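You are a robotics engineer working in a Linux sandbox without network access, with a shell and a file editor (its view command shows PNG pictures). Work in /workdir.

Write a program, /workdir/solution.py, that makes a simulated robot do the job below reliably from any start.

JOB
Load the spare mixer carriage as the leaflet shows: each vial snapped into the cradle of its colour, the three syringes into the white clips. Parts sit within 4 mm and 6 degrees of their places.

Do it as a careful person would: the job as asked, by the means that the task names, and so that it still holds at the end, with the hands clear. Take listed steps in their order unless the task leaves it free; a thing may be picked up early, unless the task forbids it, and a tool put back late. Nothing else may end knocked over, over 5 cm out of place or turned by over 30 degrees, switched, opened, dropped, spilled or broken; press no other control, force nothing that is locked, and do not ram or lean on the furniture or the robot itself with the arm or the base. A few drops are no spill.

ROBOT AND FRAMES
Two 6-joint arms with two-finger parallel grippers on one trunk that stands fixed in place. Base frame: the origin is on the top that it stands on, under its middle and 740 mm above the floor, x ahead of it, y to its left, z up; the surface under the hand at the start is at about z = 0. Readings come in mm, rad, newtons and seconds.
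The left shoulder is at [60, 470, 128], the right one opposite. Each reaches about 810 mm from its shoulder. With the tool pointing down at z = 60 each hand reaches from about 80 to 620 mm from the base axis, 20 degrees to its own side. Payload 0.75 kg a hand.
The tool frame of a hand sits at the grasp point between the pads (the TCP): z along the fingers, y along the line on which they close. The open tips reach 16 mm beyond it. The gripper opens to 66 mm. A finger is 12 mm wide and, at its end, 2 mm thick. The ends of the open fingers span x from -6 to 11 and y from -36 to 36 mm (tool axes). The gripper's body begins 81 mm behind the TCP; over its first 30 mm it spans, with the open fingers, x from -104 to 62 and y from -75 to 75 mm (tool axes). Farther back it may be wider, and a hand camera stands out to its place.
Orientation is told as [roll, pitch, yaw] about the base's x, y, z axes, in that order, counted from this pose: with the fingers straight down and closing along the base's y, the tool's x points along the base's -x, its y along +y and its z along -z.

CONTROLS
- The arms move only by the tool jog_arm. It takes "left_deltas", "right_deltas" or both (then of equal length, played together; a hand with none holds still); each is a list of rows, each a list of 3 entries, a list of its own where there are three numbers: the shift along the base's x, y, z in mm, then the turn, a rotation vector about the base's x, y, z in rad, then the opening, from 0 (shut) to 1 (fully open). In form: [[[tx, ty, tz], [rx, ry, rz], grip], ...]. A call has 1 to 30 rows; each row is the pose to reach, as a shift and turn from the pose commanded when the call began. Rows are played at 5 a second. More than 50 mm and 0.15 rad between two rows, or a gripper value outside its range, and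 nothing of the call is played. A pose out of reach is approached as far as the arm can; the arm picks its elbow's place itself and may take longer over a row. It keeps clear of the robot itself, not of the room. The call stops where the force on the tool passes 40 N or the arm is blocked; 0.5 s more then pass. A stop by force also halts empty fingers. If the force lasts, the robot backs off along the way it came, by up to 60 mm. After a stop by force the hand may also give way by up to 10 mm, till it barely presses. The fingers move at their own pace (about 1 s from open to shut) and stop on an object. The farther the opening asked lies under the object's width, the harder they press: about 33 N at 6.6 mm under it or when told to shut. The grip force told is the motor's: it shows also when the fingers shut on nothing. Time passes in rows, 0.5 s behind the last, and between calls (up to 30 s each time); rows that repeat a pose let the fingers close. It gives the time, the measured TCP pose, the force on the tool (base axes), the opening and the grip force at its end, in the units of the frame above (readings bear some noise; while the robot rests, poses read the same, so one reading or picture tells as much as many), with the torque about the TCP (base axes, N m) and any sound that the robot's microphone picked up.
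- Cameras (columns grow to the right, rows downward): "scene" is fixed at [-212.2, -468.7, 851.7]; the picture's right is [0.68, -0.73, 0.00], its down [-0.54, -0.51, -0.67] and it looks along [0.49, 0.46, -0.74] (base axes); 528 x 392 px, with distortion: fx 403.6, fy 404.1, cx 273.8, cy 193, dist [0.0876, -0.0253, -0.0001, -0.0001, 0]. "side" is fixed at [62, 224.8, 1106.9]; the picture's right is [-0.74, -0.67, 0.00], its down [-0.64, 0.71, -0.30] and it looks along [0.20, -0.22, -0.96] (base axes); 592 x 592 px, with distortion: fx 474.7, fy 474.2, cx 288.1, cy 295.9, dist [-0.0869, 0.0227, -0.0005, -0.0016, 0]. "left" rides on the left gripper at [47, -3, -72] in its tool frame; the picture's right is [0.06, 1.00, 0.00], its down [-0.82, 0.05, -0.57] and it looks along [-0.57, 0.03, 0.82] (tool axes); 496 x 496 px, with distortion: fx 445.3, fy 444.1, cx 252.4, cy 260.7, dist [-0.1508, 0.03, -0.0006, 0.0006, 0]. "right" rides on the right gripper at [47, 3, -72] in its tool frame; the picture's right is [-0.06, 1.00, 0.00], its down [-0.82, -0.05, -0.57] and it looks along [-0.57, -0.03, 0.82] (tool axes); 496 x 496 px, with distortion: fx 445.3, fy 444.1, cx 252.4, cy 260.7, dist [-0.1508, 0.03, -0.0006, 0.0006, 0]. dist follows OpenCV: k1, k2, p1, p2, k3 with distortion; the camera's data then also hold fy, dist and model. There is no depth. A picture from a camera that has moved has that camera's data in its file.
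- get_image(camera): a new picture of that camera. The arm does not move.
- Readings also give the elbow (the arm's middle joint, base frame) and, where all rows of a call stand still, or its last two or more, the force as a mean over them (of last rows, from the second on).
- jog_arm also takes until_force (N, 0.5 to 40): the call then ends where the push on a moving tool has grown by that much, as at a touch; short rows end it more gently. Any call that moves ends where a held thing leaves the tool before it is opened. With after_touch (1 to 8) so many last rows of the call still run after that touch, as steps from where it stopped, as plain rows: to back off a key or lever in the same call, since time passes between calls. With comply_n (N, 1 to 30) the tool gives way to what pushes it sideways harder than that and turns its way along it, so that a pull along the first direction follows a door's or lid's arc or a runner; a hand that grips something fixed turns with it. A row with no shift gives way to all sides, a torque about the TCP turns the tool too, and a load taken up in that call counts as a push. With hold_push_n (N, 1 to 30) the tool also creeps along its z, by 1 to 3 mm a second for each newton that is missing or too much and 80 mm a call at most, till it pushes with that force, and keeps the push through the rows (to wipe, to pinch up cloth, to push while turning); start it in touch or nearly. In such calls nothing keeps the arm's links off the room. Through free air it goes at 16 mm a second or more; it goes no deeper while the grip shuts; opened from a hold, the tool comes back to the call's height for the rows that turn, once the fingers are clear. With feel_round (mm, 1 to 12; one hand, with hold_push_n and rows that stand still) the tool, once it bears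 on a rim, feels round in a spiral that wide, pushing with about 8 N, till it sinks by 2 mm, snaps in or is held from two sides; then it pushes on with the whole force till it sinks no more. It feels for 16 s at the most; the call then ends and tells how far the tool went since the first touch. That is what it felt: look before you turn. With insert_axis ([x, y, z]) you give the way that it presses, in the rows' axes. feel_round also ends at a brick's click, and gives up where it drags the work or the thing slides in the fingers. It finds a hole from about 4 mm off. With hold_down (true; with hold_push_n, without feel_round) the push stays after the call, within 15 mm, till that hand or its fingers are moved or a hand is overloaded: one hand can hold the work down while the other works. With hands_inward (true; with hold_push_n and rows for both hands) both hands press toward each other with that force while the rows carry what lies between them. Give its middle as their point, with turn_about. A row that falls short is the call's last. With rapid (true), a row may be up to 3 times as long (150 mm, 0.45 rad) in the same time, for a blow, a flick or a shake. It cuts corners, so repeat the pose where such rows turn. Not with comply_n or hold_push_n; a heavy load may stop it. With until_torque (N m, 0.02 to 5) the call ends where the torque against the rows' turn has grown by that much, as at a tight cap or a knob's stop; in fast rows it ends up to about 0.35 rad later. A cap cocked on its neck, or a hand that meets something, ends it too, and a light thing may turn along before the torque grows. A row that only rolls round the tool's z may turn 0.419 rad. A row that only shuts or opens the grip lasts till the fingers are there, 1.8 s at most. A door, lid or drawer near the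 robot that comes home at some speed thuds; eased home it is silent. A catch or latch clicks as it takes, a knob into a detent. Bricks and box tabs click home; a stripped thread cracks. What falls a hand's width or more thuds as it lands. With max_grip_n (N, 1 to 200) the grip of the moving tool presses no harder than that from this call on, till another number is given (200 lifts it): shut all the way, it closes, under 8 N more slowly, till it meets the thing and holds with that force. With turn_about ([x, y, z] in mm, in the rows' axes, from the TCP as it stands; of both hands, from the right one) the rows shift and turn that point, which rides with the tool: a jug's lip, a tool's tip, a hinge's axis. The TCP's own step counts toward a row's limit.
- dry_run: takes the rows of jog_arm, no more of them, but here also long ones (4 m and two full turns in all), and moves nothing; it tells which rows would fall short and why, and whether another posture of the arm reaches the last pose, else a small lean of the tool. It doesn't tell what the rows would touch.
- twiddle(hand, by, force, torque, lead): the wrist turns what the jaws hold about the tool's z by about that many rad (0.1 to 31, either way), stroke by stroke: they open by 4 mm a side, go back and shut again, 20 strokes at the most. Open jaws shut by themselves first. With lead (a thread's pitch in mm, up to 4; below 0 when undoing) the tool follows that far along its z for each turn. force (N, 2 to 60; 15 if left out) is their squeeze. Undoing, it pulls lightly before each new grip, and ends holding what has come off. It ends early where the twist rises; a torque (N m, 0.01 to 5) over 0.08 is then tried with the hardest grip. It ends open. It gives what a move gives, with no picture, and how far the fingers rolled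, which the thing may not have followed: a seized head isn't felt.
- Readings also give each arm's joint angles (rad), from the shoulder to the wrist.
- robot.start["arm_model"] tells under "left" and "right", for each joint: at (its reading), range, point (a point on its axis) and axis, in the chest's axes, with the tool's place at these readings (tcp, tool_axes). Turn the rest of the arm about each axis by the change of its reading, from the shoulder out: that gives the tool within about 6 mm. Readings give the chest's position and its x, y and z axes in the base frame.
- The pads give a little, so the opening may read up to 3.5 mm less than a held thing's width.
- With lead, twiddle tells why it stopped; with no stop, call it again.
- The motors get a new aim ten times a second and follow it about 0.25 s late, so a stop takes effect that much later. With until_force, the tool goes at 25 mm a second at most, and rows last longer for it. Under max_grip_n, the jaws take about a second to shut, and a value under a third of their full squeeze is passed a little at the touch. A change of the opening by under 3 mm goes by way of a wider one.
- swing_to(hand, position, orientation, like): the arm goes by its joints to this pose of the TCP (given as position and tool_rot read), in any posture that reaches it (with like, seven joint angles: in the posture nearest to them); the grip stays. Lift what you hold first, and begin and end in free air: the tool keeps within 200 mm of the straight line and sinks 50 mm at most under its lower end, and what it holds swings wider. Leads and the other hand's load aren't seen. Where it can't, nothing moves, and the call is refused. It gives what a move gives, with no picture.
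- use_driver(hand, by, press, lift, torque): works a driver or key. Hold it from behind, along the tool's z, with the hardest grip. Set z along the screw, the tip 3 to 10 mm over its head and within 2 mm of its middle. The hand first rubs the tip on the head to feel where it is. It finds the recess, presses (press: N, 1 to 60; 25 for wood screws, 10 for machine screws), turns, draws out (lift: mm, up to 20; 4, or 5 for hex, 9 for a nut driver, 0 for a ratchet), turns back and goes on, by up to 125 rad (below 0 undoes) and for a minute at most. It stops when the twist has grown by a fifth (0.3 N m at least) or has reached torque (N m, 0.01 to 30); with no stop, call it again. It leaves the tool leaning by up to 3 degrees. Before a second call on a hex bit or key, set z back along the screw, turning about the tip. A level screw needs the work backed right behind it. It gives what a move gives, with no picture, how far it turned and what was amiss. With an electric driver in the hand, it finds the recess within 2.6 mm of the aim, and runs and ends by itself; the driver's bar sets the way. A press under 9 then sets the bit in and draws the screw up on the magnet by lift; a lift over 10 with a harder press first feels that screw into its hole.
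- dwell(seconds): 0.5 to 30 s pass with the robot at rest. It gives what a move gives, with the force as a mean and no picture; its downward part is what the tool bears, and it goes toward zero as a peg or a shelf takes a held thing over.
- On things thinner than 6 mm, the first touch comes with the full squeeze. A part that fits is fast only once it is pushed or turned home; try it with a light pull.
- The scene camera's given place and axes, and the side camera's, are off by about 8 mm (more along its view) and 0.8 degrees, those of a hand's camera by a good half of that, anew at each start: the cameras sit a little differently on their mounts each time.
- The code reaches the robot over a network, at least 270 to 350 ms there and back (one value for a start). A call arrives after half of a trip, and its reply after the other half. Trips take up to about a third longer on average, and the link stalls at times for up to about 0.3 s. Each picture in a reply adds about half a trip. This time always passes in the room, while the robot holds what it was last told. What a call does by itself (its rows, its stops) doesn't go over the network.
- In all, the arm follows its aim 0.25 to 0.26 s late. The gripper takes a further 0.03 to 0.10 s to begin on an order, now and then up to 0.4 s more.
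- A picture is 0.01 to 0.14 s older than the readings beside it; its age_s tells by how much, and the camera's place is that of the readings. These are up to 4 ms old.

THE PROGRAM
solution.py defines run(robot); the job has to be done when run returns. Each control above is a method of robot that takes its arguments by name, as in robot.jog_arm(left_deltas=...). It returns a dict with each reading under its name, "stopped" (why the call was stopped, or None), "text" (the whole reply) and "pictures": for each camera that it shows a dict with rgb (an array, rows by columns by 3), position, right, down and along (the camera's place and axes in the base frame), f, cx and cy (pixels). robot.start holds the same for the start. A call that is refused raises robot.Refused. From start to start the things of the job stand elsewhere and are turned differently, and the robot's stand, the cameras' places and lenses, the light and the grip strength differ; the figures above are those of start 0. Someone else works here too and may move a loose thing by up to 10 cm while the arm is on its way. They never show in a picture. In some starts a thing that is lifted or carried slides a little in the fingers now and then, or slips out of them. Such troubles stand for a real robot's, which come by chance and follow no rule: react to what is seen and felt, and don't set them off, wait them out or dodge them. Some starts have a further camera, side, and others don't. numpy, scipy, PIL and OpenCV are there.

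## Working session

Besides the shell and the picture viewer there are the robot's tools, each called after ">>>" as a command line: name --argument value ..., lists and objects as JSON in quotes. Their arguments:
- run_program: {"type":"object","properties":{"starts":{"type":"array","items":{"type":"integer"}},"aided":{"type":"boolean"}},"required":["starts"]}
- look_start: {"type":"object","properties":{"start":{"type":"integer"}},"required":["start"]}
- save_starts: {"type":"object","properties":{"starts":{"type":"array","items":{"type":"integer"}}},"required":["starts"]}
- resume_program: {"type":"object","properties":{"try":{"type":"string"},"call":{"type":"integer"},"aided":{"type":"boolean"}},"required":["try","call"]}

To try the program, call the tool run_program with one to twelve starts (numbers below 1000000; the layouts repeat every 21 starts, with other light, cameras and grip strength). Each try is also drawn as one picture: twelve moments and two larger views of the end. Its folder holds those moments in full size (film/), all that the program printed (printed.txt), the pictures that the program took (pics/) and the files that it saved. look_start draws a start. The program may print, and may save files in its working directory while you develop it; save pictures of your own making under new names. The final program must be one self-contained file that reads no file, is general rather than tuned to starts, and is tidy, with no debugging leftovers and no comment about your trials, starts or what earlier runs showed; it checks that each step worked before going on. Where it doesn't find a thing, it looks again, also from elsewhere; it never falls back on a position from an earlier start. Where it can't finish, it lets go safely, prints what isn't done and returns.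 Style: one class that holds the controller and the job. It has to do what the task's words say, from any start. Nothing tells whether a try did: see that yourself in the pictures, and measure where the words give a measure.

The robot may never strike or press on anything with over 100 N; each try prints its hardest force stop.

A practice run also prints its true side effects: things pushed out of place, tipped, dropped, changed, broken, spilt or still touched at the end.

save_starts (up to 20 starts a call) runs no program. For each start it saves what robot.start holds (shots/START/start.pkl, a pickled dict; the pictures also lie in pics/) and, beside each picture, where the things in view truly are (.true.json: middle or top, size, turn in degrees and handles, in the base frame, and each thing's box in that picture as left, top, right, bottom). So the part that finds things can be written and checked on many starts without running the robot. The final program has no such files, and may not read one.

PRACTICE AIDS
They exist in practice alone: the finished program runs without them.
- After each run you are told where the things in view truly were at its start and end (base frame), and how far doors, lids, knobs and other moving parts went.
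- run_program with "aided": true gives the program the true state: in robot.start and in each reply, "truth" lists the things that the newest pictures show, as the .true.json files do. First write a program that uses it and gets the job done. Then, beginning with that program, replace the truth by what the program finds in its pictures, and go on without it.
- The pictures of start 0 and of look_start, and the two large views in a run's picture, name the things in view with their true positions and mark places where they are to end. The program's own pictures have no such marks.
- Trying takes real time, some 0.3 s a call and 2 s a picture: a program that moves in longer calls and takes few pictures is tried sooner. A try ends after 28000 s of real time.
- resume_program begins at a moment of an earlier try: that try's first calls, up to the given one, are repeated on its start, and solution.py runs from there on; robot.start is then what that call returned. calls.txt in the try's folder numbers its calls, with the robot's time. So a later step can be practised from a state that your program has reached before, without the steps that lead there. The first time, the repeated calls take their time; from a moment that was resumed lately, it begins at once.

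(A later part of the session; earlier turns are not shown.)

View /workdir/v/m_scene.png

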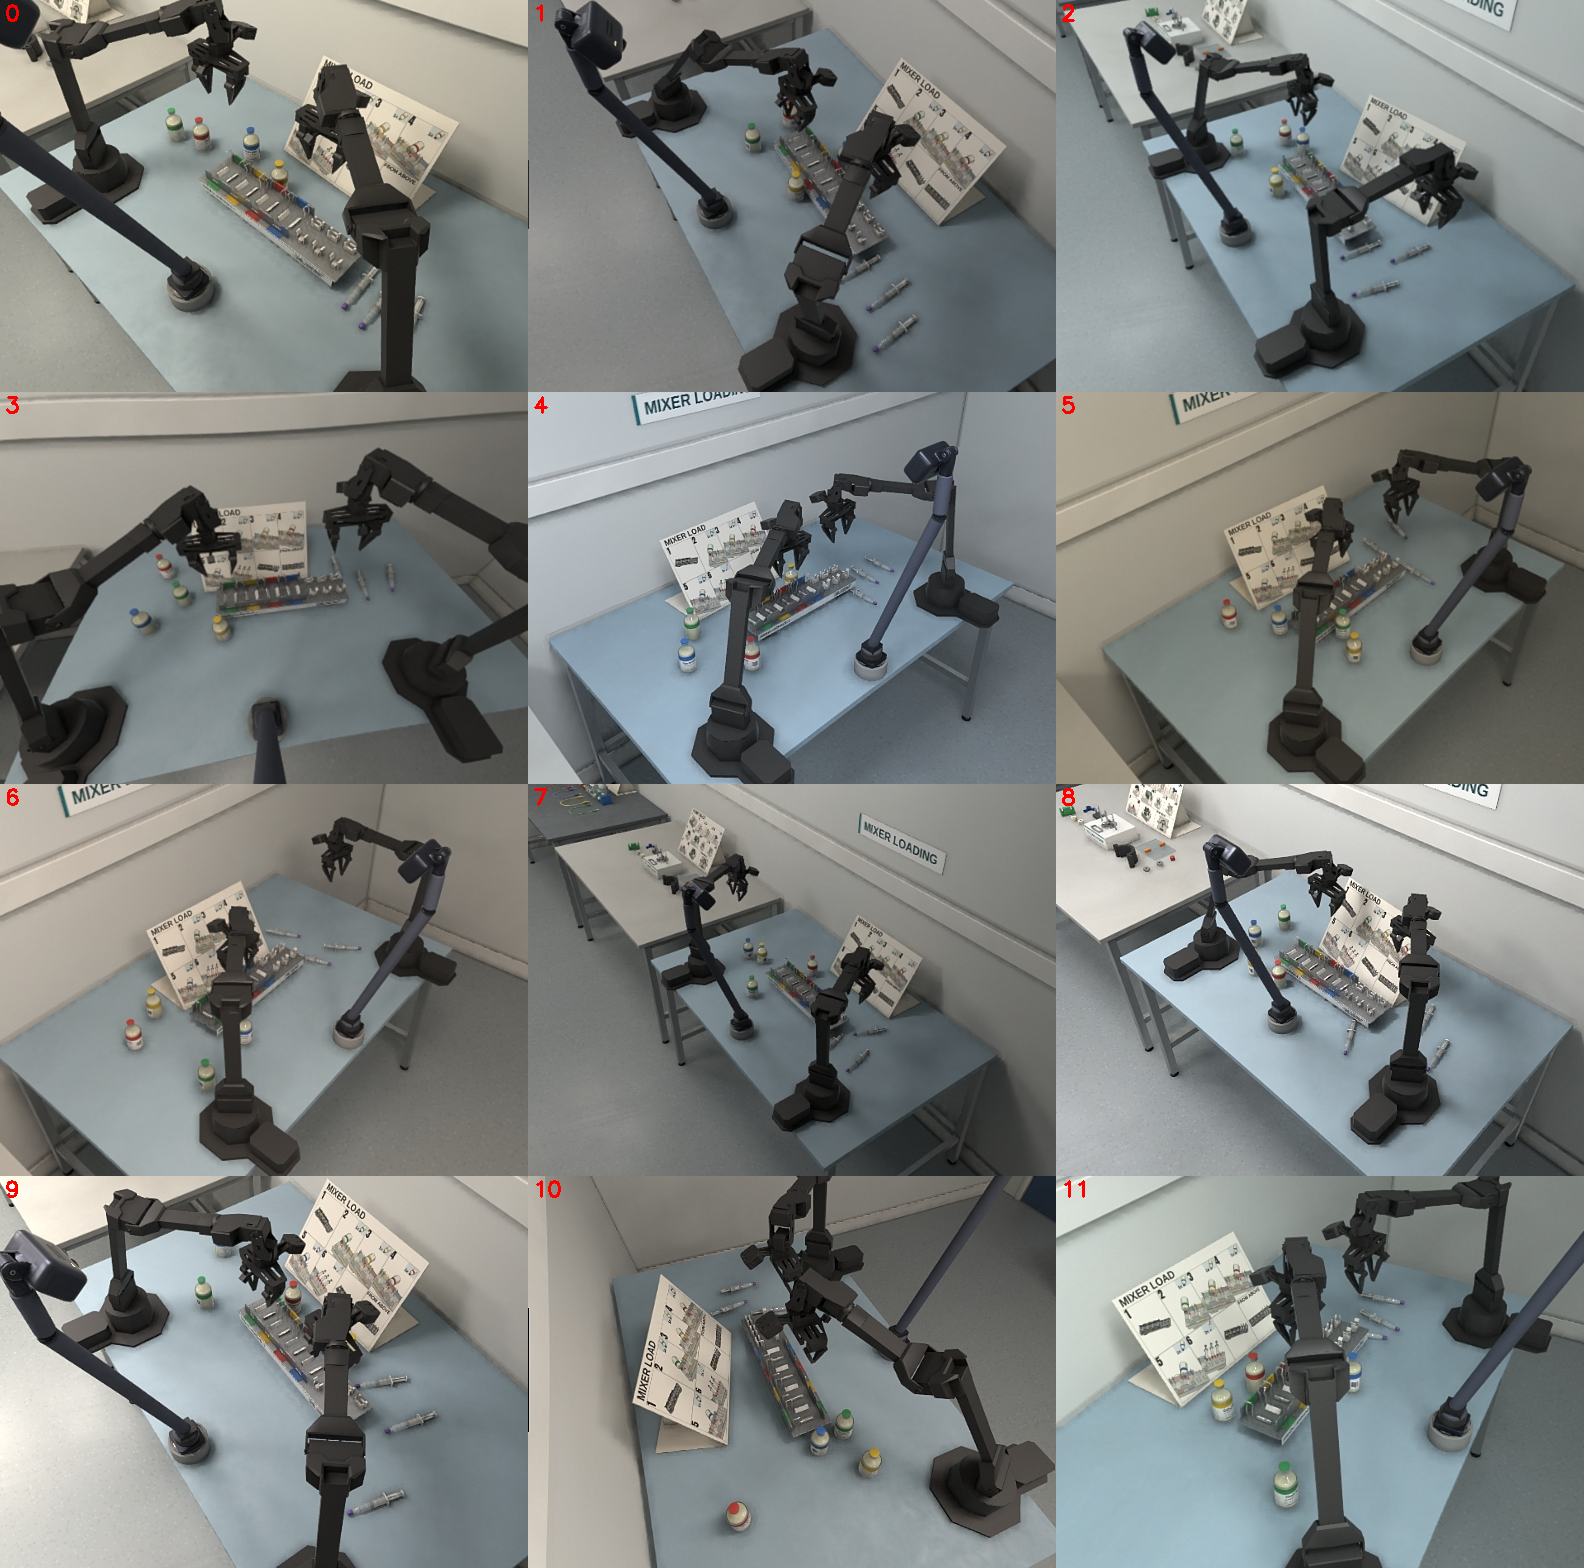

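View /workdir/v/m_side.png

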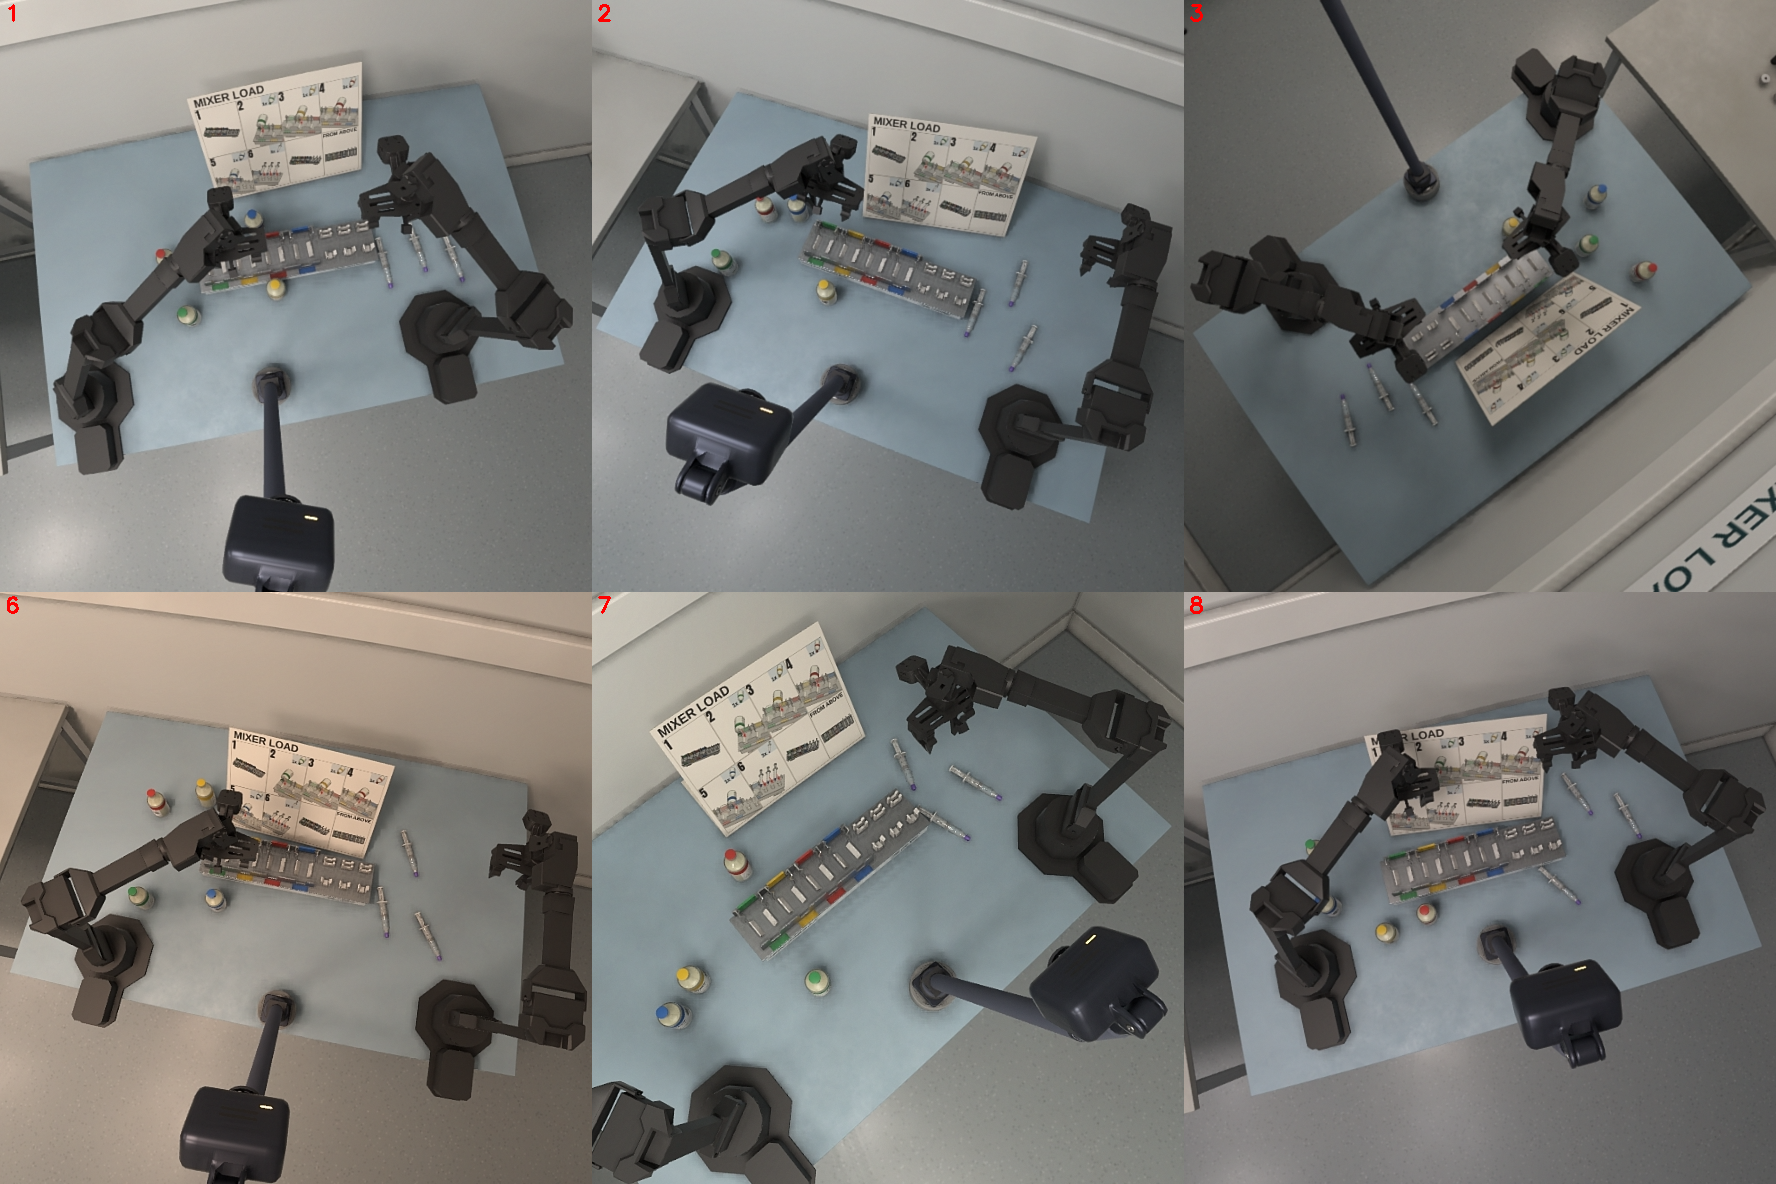

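View /workdir/v/m_left.png

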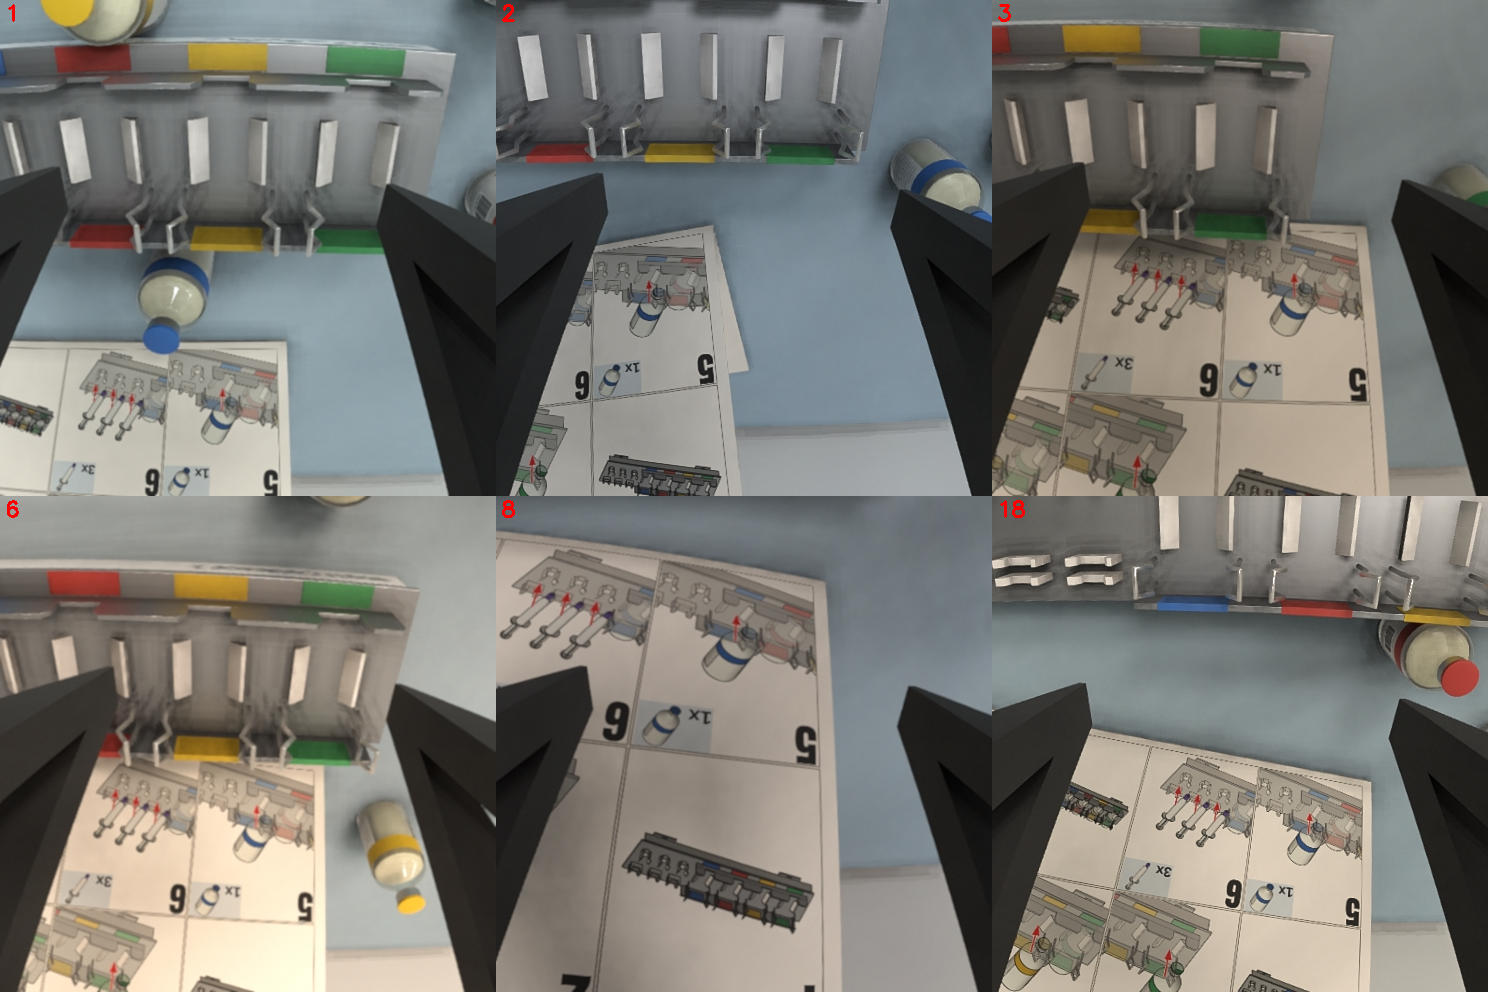

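View /workdir/v/m_right.png

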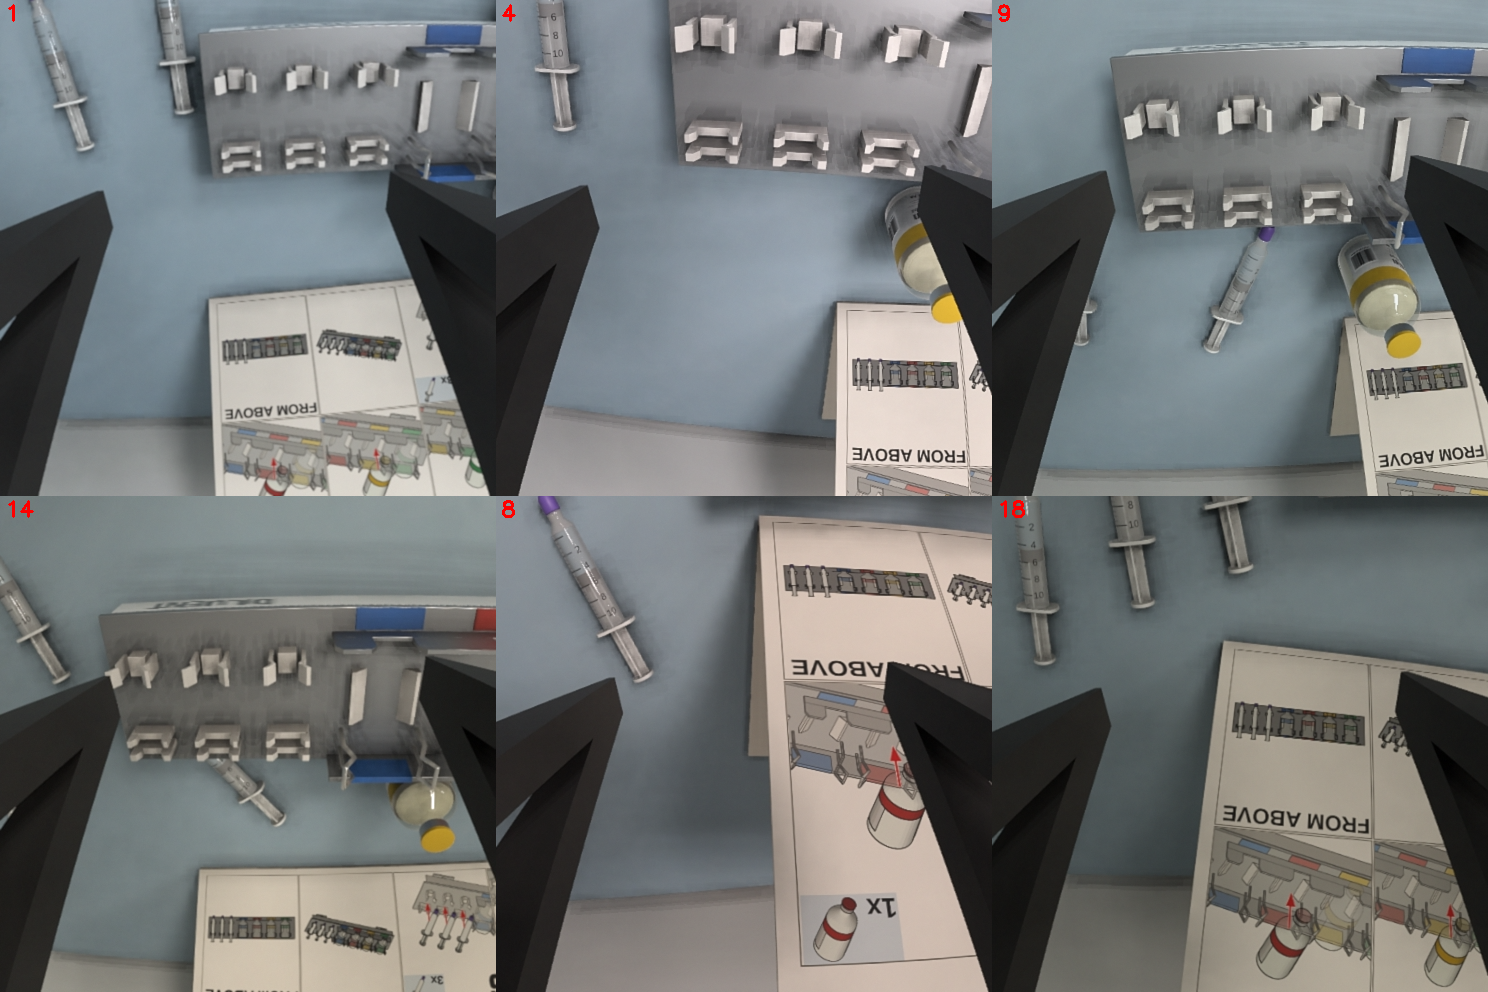

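```bash
cd /workdir; cat > base.py <<'E'
import numpy as np, pickle, time
from scipy.spatial.transform import Rotation as Rot
R0=np.diag([-1.,1,-1])
def rpy(r,p,y): return Rot.from_euler('xyz',[r,p,y],degrees=True).as_matrix()@R0
class B:
    def __init__(s,robot):
        s.r=robot; s.last=dict(robot.start); s.log=[('start',None,s.plain(robot.start))]
        s.cmd={h:s.pose(h) for h in('left','right')}; s.grip={'left':1.,'right':1.}
    def plain(s,o):
        d={k:v for k,v in o.items() if k!='pictures'}
        d['pictures']={c:dict(p) for c,p in (o.get('pictures') or {}).items()}
        return d
    def pose(s,h):
        return np.array(s.last[h+'_position'],float),Rot.from_euler('xyz',s.last[h+'_tool_rot']).as_matrix()@R0
    def call(s,name,**k):
        o=getattr(s.r,name)(**k); s.last.update(o); s.log.append((name,k,s.plain(o))); return o
    def move(s,h,p,R,grip=None,step=35,rs=.12,hold=2,**k):
        p0,Rc=s.cmd[h]; d=np.array(p,float)-p0; w=Rot.from_matrix(R@Rc.T).as_rotvec()
        if grip is not None: s.grip[h]=grip
        n=max(1,int(np.ceil(max(np.linalg.norm(d)/step,np.linalg.norm(w)/rs))))
        if n+hold>30:
            s.move(h,p0+d/2,Rot.from_rotvec(w/2).as_matrix()@Rc,step=step,rs=rs,hold=0,**k)
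            return s.move(h,p,R,step=step,rs=rs,hold=hold,**k)
        rows=[[(d*min(i,n)/n).tolist(),(w*min(i,n)/n).tolist(),s.grip[h]] for i in range(1,n+1+hold)]
        o=s.call('jog_arm',**{h+'_deltas':rows},**k); s.cmd[h]=(np.array(p,float),R)
        pm,Rm=s.pose(h)
        print(len(s.log)-1,h,np.round(p),'err',np.round(pm-p,1),np.round(np.degrees(Rot.from_matrix(Rm@R.T).as_rotvec()),1),'F',o.get(h+'_wrist_force'),'gap',o.get(h+'_finger_gap'),'q',o.get(h+'_joint angles'),o['stopped'])
        return o
    def pic(s,c): return s.call('get_image',camera=c)
    def save(s): pickle.dump(s.log,open('log.pkl','wb'))
E
cat base.py > solution.py; cat >> solution.py <<'E'
def run(robot):
    b=B(robot)
    try:
        print(dir(robot))
        o=b.move('right',[330,-330,280],rpy(0,0,0)); print(o['text'],list(o),list(o['pictures']))
        o=b.move('left',[330,60,280],rpy(0,-15,0)); print(o['text'])
        o=b.pic('left'); print(o['text'],list(o),list(o['pictures']))
        b.move('left',[420,50,230],rpy(0,-20,0)); b.pic('left')
        b.move('left',[330,300,280],rpy(0,0,0))
        b.move('right',[420,-110,230],rpy(0,-20,0)); b.pic('right')
        b.move('right',[420,-110,160],rpy(0,-20,0)); b.pic('right')
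        b.move('right',[420,-30,170],rpy(0,-20,0)); b.pic('right')
        o=b.call('dry_run',left_deltas=[[[0,0,0],[0,0,1.5],1],[[600,0,0],[0,0,3],1]]); print(o)
        o=b.call('dwell',seconds=1); print(o['text'])
    finally: b.save()
E
```

```text
(no output)
```

>>> run_program --starts '[0]' --aided true

```text
start 0: the program ran to its end; ended at 21 s after 14 calls; force stops 0; side effects: none; picture: runs/003_start0/film.png
truly, at the start (base frame, mm): green-capped vial middle [318.0, 468.0, 55.0], turned 74.0 degrees; yellow-capped vial middle [371.0, 70.0, 55.0], turned -135.0 degrees; red-capped vial middle [346.0, 373.0, 55.0], turned 31.0 degrees; blue-capped vial middle [419.0, 227.0, 55.0], turned -56.0 degrees; diluent syringe middle [274.0, -279.0, 9.0], turned -88.0 degrees; diluent syringe middle [263.0, -334.0, 9.0], turned -90.0 degrees; diluent syringe middle [272.0, -406.0, 9.0], turned -80.0 degrees; blue cradle right clip middle [316.0, -75.0, 82.0], turned to -0.0 degrees (shut 0.0, open 14.0); blue cradle left clip middle [316.0, -21.0, 82.0], turned to -0.0 degrees (shut 0.0, open 14.0); red cradle right clip middle [316.0, 2.0, 82.0], turned to -0.0 degrees (shut 0.0, open 14.0); carriage first clip left jaw middle [253.0, -104.0, 68.0], turned to -0.0 degrees (shut 0.0, open 14.0); carriage first clip right jaw middle [253.0, -124.0, 68.0], turned to -0.0 degrees (shut 0.0, open 14.0); carriage second clip left jaw middle [253.0, -154.0, 68.0], turned to -0.0 degrees (shut 0.0, open 14.0); carriage second clip right jaw middle [253.0, -174.0, 68.0], turned to -0.0 degrees (shut 0.0, open 14.0); red cradle left clip middle [316.0, 56.0, 82.0], turned to -0.0 degrees (shut 0.0, open 14.0); green cradle left clip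 middle [316.0, 210.0, 82.0], turned to -0.0 degrees (shut 0.0, open 14.0)
truly, at the end (base frame, mm): green-capped vial middle [318.0, 468.0, 55.0], turned 74.0 degrees; yellow-capped vial middle [371.0, 70.0, 55.0], turned -135.0 degrees; red-capped vial middle [346.0, 373.0, 55.0], turned 31.0 degrees; blue-capped vial middle [419.0, 227.0, 55.0], turned -56.0 degrees; diluent syringe middle [274.0, -279.0, 9.0], turned -88.0 degrees; diluent syringe middle [263.0, -334.0, 9.0], turned -90.0 degrees; diluent syringe middle [272.0, -406.0, 9.0], turned -80.0 degrees; blue cradle left clip middle [316.0, -21.0, 82.0], turned to -0.0 degrees (shut 0.0, open 14.0); red cradle right clip middle [316.0, 2.0, 82.0], turned to -0.0 degrees (shut 0.0, open 14.0); blue cradle right clip middle [316.0, -75.0, 82.0], turned to -0.0 degrees (shut 0.0, open 14.0); red cradle left clip middle [316.0, 56.0, 82.0], turned to -0.0 degrees (shut 0.0, open 14.0); yellow cradle right clip middle [316.0, 79.0, 82.0], turned to -0.0 degrees (shut 0.0, open 14.0); leaflet middle [588.0, -40.0, 133.0], turned -94.0 degrees; carriage first clip left jaw middle [253.0, -104.0, 68.0], turned to -0.0 degrees (shut 0.0, open 14.0); carriage first clip right jaw middle [253.0, -124.0, 68.0], turned to -0.0 degrees (shut 0.0, open 14.0); yellow cradle left clip middle [316.0, 133.0, 82.0], turned to -0.0 degrees (shut 0.0, open 14.0)
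truly, parts that move: blue cradle right clip turns from 0 (shut) to 14 (open) degrees: -0 at the start, -0 to -0 on the way, -0 at the end; blue cradle left clip turns from 0 (shut) to 14 (open) degrees: -0 at the start, -0 to -0 on the way, -0 at the end; red cradle right clip turns from 0 (shut) to 14 (open) degrees: -0 at the start, -0 to -0 on the way, -0 at the end; carriage first clip left jaw turns from 0 (shut) to 14 (open) degrees: -0 at the start, -0 to -0 on the way, -0 at the end; carriage first clip right jaw turns from 0 (shut) to 14 (open) degrees: -0 at the start, -0 to -0 on the way, -0 at the end; carriage second clip left jaw turns from 0 (shut) to 14 (open) degrees: -0 at the start, -0 to -0 on the way, -0 at the end; carriage second clip right jaw turns from 0 (shut) to 14 (open) degrees: -0 at the start, -0 to -0 on the way, -0 at the end; red cradle left clip turns from 0 (shut) to 14 (open) degrees: -0 at the start, -0 to -0 on the way, -0 at the end
.0, -406.0, 9.0], 'size': [31.0, 17.0, 144.0], 'yaw': -80.0, 'tilt': 90, 'foot_top_z': [0.0, 17.0]}, {'name': 'blue cradle left clip', 'centre': [316.0, -21.0, 82.0], 'moves': 'turns', 'axis': [-1.0, 0.0, 0.0], 'pivot': [316.0, -20.0, 53.0], 'now': -0.0, 'shut_open': [0.0, 14.0]}, {'name': 'red cradle right clip', 'centre': [316.0, 2.0, 82.0], 'moves': 'turns', 'axis': [1.0, 0.0, 0.0], 'pivot': [316.0, 1.0, 53.0], 'now': -0.0, 'shut_open': [0.0, 14.0]}, {'name': 'blue cradle right clip', 'centre': [316.0, -75.0, 82.0], 'moves': 'turns', 'axis': [1.0, 0.0, 0.0], 'pivot': [316.0, -76.0, 53.0], 'now': -0.0, 'shut_open': [0.0, 14.0]}, {'name': 'red cradle left clip', 'centre': [316.0, 56.0, 82.0], 'moves': 'turns', 'axis': [-1.0, 0.0, 0.0], 'pivot': [316.0, 57.0, 53.0], 'now': -0.0, 'shut_open': [0.0, 14.0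]}, {'name': 'yellow cradle right clip', 'centre': [316.0, 79.0, 82.0], 'moves': 'turns', 'axis': [1.0, 0.0, 0.0], 'pivot': [316.0, 78.0, 53.0], 'now': -0.0, 'shut_open': [0.0, 14.0]}, {'name': 'leaflet', 'centre': [588.0, -40.0, 133.0], 'size': [420.0, 193.0, 265.0], 'yaw': -94.0, 'tilt': 0, 'foot_top_z': [0.0, 265.0]}, {'name': 'carriage first clip left jaw', 'centre': [253.0, -104.0, 68.0], 'moves': 'turns', 'axis': [-1.0, 0.0, 0.0], 'pivot': [253.0, -104.0, 53.0], 'now': -0.0, 'shut_open': [0.0, 14.0]}, {'name': 'carriage first clip right jaw', 'centre': [253.0, -124.0, 68.0], 'moves': 'turns', 'axis': [1.0, 0.0, 0.0], 'pivot': [253.0, -124.0, 53.0], 'now': -0.0, 'shut_open': [0.0, 14.0]}, {'name': 'yellow cradle left clip', 'centre': [316.0, 133.0, 82.0], 'moves': 'turns', 'axis': [-1.0, 0.0, 0.0], 'pivot': [316.0, 134.0, 53.0], 'now': -0.0, 'shut_open': [0.0, 14.0]}], 'pictures': {}}
clock: 20.6
left_position: [328.0, 302.3, 281.1]
left_tool_rot: [-0.004, 0.005, 0.007]
left_wrist_force: [1.8, -1.3, 1.2]
left_mean force: [1.78, -1.29, 1.0]
left_ft_torque: [0.04, -0.04, 0.06]
left_finger_gap: 65.7
left_gripper_force: 0.1
left_joint angles: [0.555, -0.129, 0.0, 1.541, 0.005, 1.733, 0.562]
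left_elbow: [78.3, 461.2, 432.2]
right_position: [418.0, -33.0, 166.5]
right_tool_rot: [-0.003, -0.346, 0.011]
right_wrist_force: [-3.1, -5.7, -1.9]
right_mean force: [-3.57, -5.62, -1.79]
right_ft_torque: [0.01, 0.01, 0.05]
right_finger_gap: 66.0
right_gripper_force: 0.1
right_joint angles: [0.984, 0.632, 0.0, 0.874, -0.288, 1.445, 0.983]
right_elbow: [183.0, -281.3, 334.6]
chest position: [0.1, 0.2, 128.0]
chest axes: [[1.0, 0.0, 0.0], [0.0, 1.0, 0.0], [0.0, 0.0, 1.0]]
```

```bash
cd /workdir; ls -R runs/003_start0 | head -80; cut -c1-420 runs/003_start0/printed.txt | head -90; cat runs/003_start0/calls.txt | cut -c1-200
```

```text
runs/003_start0:
calls.txt
film
film.png
log.pkl
pics
printed.txt
solution.py

runs/003_start0/film:
00_0s.png
01_0s.png
02_5s.png
03_5s.png
04_5s.png
05_10s.png
06_10s.png
07_16s.png
08_16s.png
09_16s.png
10_21s.png
11_21s.png

runs/003_start0/pics:
000_left.json
000_left.png
000_right.json
000_right.png
000_scene.json
000_scene.png
000_side.json
000_side.png
003_left.json
003_left.png
006_left.json
006_left.png
010_right.json
010_right.png
012_right.json
012_right.png
015_right.json
015_right.png
['Refused', '__class__', '__delattr__', '__dict__', '__dir__', '__doc__', '__eq__', '__firstlineno__', '__format__', '__ge__', '__getattr__', '__getattribute__', '__getstate__', '__gt__', '__hash__', '__init__', '__init_subclass__', '__le__', '__lt__', '__module__', '__ne__', '__new__', '__reduce__', '__reduce_ex__', '__repr__', '__setattr__', '__sizeof__', '__static_attributes__', '__str__', '__subclasshook__', '__w
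1 right [ 330 -330  280] err [0.2 2.5 6.2] [ 0.2  0.1 -0.1] F [2.2, 1.6, 2.5] gap 66.0 q [0.482, -0.162, 0.0, 1.559, 0.005, 1.747, 0.483] None
clock: 2.6
left_position: [296.7, 193.0, 306.0]
left_tool_rot: [0.016, 0.014, -0.005]
left_wrist_force: [-0.6, 1.1, -1.5]
left_mean force: [-0.54, 1.12, -1.09]
left_ft_torque: [-0.02, -0.04, -0.03]
left_finger_gap: 65.7
left_gripper_force: 0.0
left_joint angles: [0.862, 0.07, 0.0, 1.223, 0.002, 1.871, 0.857]
left_elbow: [110.8, 408.8, 419.2]
right_position: [330.2, -327.5, 286.2]
right_tool_rot: [0.003, 0.002, -0.002]
right_wrist_force: [2.2, 1.6, 2.5]
right_mean force: [2.76, 1.73, 1.75]
right_ft_torque: [-0.05, 0.01, -0.06]
right_finger_gap: 66.0
right_gripper_force: 0.1
right_joint angles: [0.482, -0.162, 0.0, 1.559, 0.005, 1.747, 0.483]
right_elbow: [67.4, -465.6, 434.4]
right joints allow a turn about the tool's z of: [2.443, -3.491]
chest position: [0.1, 0.2, 128.0]
chest axes: [[1.0, 0.0, 0.0], [0.0, 1.0, 0.0], [0.0, 0.0, 1.0]] ['stopped', 'text', 'clock', 'left_position', 'left_tool_rot', 'left_wrist_force', 'left_mean force', 'left_ft_torque', 'left_finger_gap', 'left_gripper_force', 'left_joint angles', 'left_elbow', 'right_position', 'right_tool_rot', 'right_wrist_force', 'right_mean force', 'right_ft_torque', 'right_finger_gap', 'right_gripper_force', 'right_joint angles',
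2 left [330  60 280] err [-1.1  1.4 -3.7] [ 0.5  0.2 -0.6] F [-2.2, 5.3, -2.8] gap 65.7 q [1.082, 0.431, 0.0, 0.822, -0.234, 1.766, 1.011] None
clock: 4.7
left_position: [328.9, 61.4, 276.3]
left_tool_rot: [0.009, -0.258, -0.012]
left_wrist_force: [-2.2, 5.3, -2.8]
left_mean force: [-1.83, 4.33, -2.62]
left_ft_torque: [-0.05, -0.02, -0.07]
left_finger_gap: 65.7
left_gripper_force: 0.1
left_joint angles: [1.082, 0.431, 0.0, 0.822, -0.234, 1.766, 1.011]
left_elbow: [143.4, 310.3, 377.2]
right_position: [329.2, -328.1, 286.3]
right_tool_rot: [0.009, 0.003, 0.002]
right_wrist_force: [0.7, 0.5, 1.5]
right_mean force: [1.25, 1.3, 0.61]
right_ft_torque: [-0.04, -0.03, -0.03]
right_finger_gap: 66.0
right_gripper_force: 0.1
right_joint angles: [0.478, -0.168, 0.0, 1.562, 0.01, 1.745, 0.478]
right_elbow: [68.9, -465.5, 435.9]
left joints allow a turn about the tool's z of: [4.014, -1.92]
chest position: [0.1, 0.2, 128.0]
chest axes: [[1.0, 0.0, 0.0], [0.0, 1.0, 0.0], [0.0, 0.0, 1.0]]
taken ['stopped', 'text', 'taken', 'truth', 'pictures'] ['left']
4 left [420  50 230] err [-3.2  0.8 -3.2] [ 0.4  0.4 -0.2] F [-3.1, 4.0, -1.5] gap 65.7 q [0.967, 0.607, 0.0, 0.712, -0.283, 1.625, 0.918] None
6 left [330 300 280] err [-1.2  1.8  1.5] [-0.2  0.2  0.4] F [2.5, -2.5, 1.4] gap 65.7 q [0.555, -0.127, 0.0, 1.538, 0.005, 1.733, 0.562] None
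7 right [ 420 -110  230] err [-0.1 -5.9 -1. ] [-0.1  0.4  0.4] F [-3.1, -4.5, -2.3] gap 66.0 q [0.88, 0.358, 0.0, 1.117, -0.264, 1.449, 0.874] None
9 right [ 420 -110  160] err [ 1.5 -1.1  3.7] [ 0.6 -0.4  0.2] F [1.1, -0.4, 1.2] gap 66.0 q [0.885, 0.367, 0.0, 1.325, -0.281, 1.223, 0.948] None
11 right [420 -30 170] err [-2.1 -3.2 -3.6] [-0.2  0.2  0.6] F [-3.1, -5.7, -1.0] gap 66.0 q [0.984, 0.63, 0.0, 0.876, -0.288, 1.443, 0.983] None
{'stopped': None, 'text': 'left hand would fall short: row 2 (row 2: joint 5 at its end (1 is at the shoulder); short by 410.0 mm and 1.012 rad; no clear posture reaches the last pose from here)', 'left hand would fall short': 'row 2 (row 2: joint 5 at its end (1 is at the shoulder); short by 410.0 mm and 1.012 rad; no clear posture reaches the last pose from here)', 'truth': [{'name': 'green-capped vial', 'centre': 
clock: 20.6
left_position: [328.0, 302.3, 281.1]
left_tool_rot: [-0.004, 0.005, 0.007]
left_wrist_force: [1.8, -1.3, 1.2]
left_mean force: [1.78, -1.29, 1.0]
left_ft_torque: [0.04, -0.04, 0.06]
left_finger_gap: 65.7
left_gripper_force: 0.1
left_joint angles: [0.555, -0.129, 0.0, 1.541, 0.005, 1.733, 0.562]
left_elbow: [78.3, 461.2, 432.2]
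right_position: [418.0, -33.0, 166.5]
right_tool_rot: [-0.003, -0.346, 0.011]
right_wrist_force: [-3.1, -5.7, -1.9]
right_mean force: [-3.57, -5.62, -1.79]
right_ft_torque: [0.01, 0.01, 0.05]
right_finger_gap: 66.0
right_gripper_force: 0.1
right_joint angles: [0.984, 0.632, 0.0, 0.874, -0.288, 1.445, 0.983]
right_elbow: [183.0, -281.3, 334.6]
chest position: [0.1, 0.2, 128.0]
chest axes: [[1.0, 0.0, 0.0], [0.0, 1.0, 0.0], [0.0, 0.0, 1.0]]
1 2.6 s jog_arm
2 4.7 s jog_arm
3 5.0 s get_image
4 7.1 s jog_arm
5 7.4 s get_image
6 10.5 s jog_arm
7 13.2 s jog_arm
8 13.5 s get_image
9 15.3 s jog_arm
10 15.7 s get_image
11 17.8 s jog_arm
12 18.1 s get_image
13 18.7 s dry_run
14 20.6 s dwell
```

View /workdir/runs/003_start0/film.png

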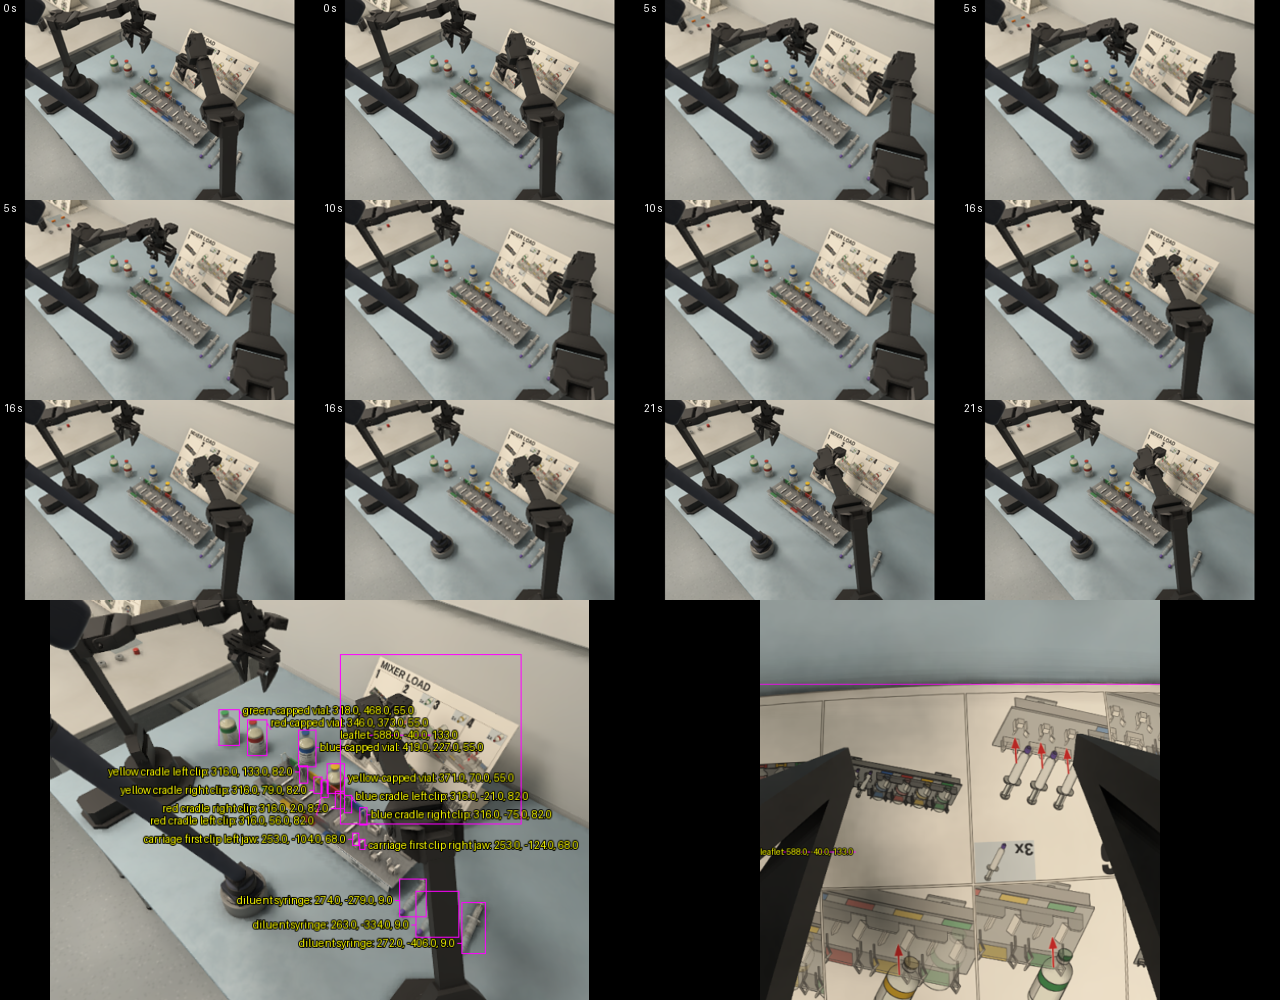

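```bash
cd /workdir; python3 -c "
import cv2,numpy as np
ims=[cv2.resize(cv2.imread('runs/003_start0/pics/'+f+'.png')[::-1,::-1],None,fx=1.8,fy=1.8,interpolation=cv2.INTER_CUBIC) for f in ['006_left','012_right']]
cv2.imwrite('v/a.png',np.hstack(ims))"
```

```text
(no output)
```

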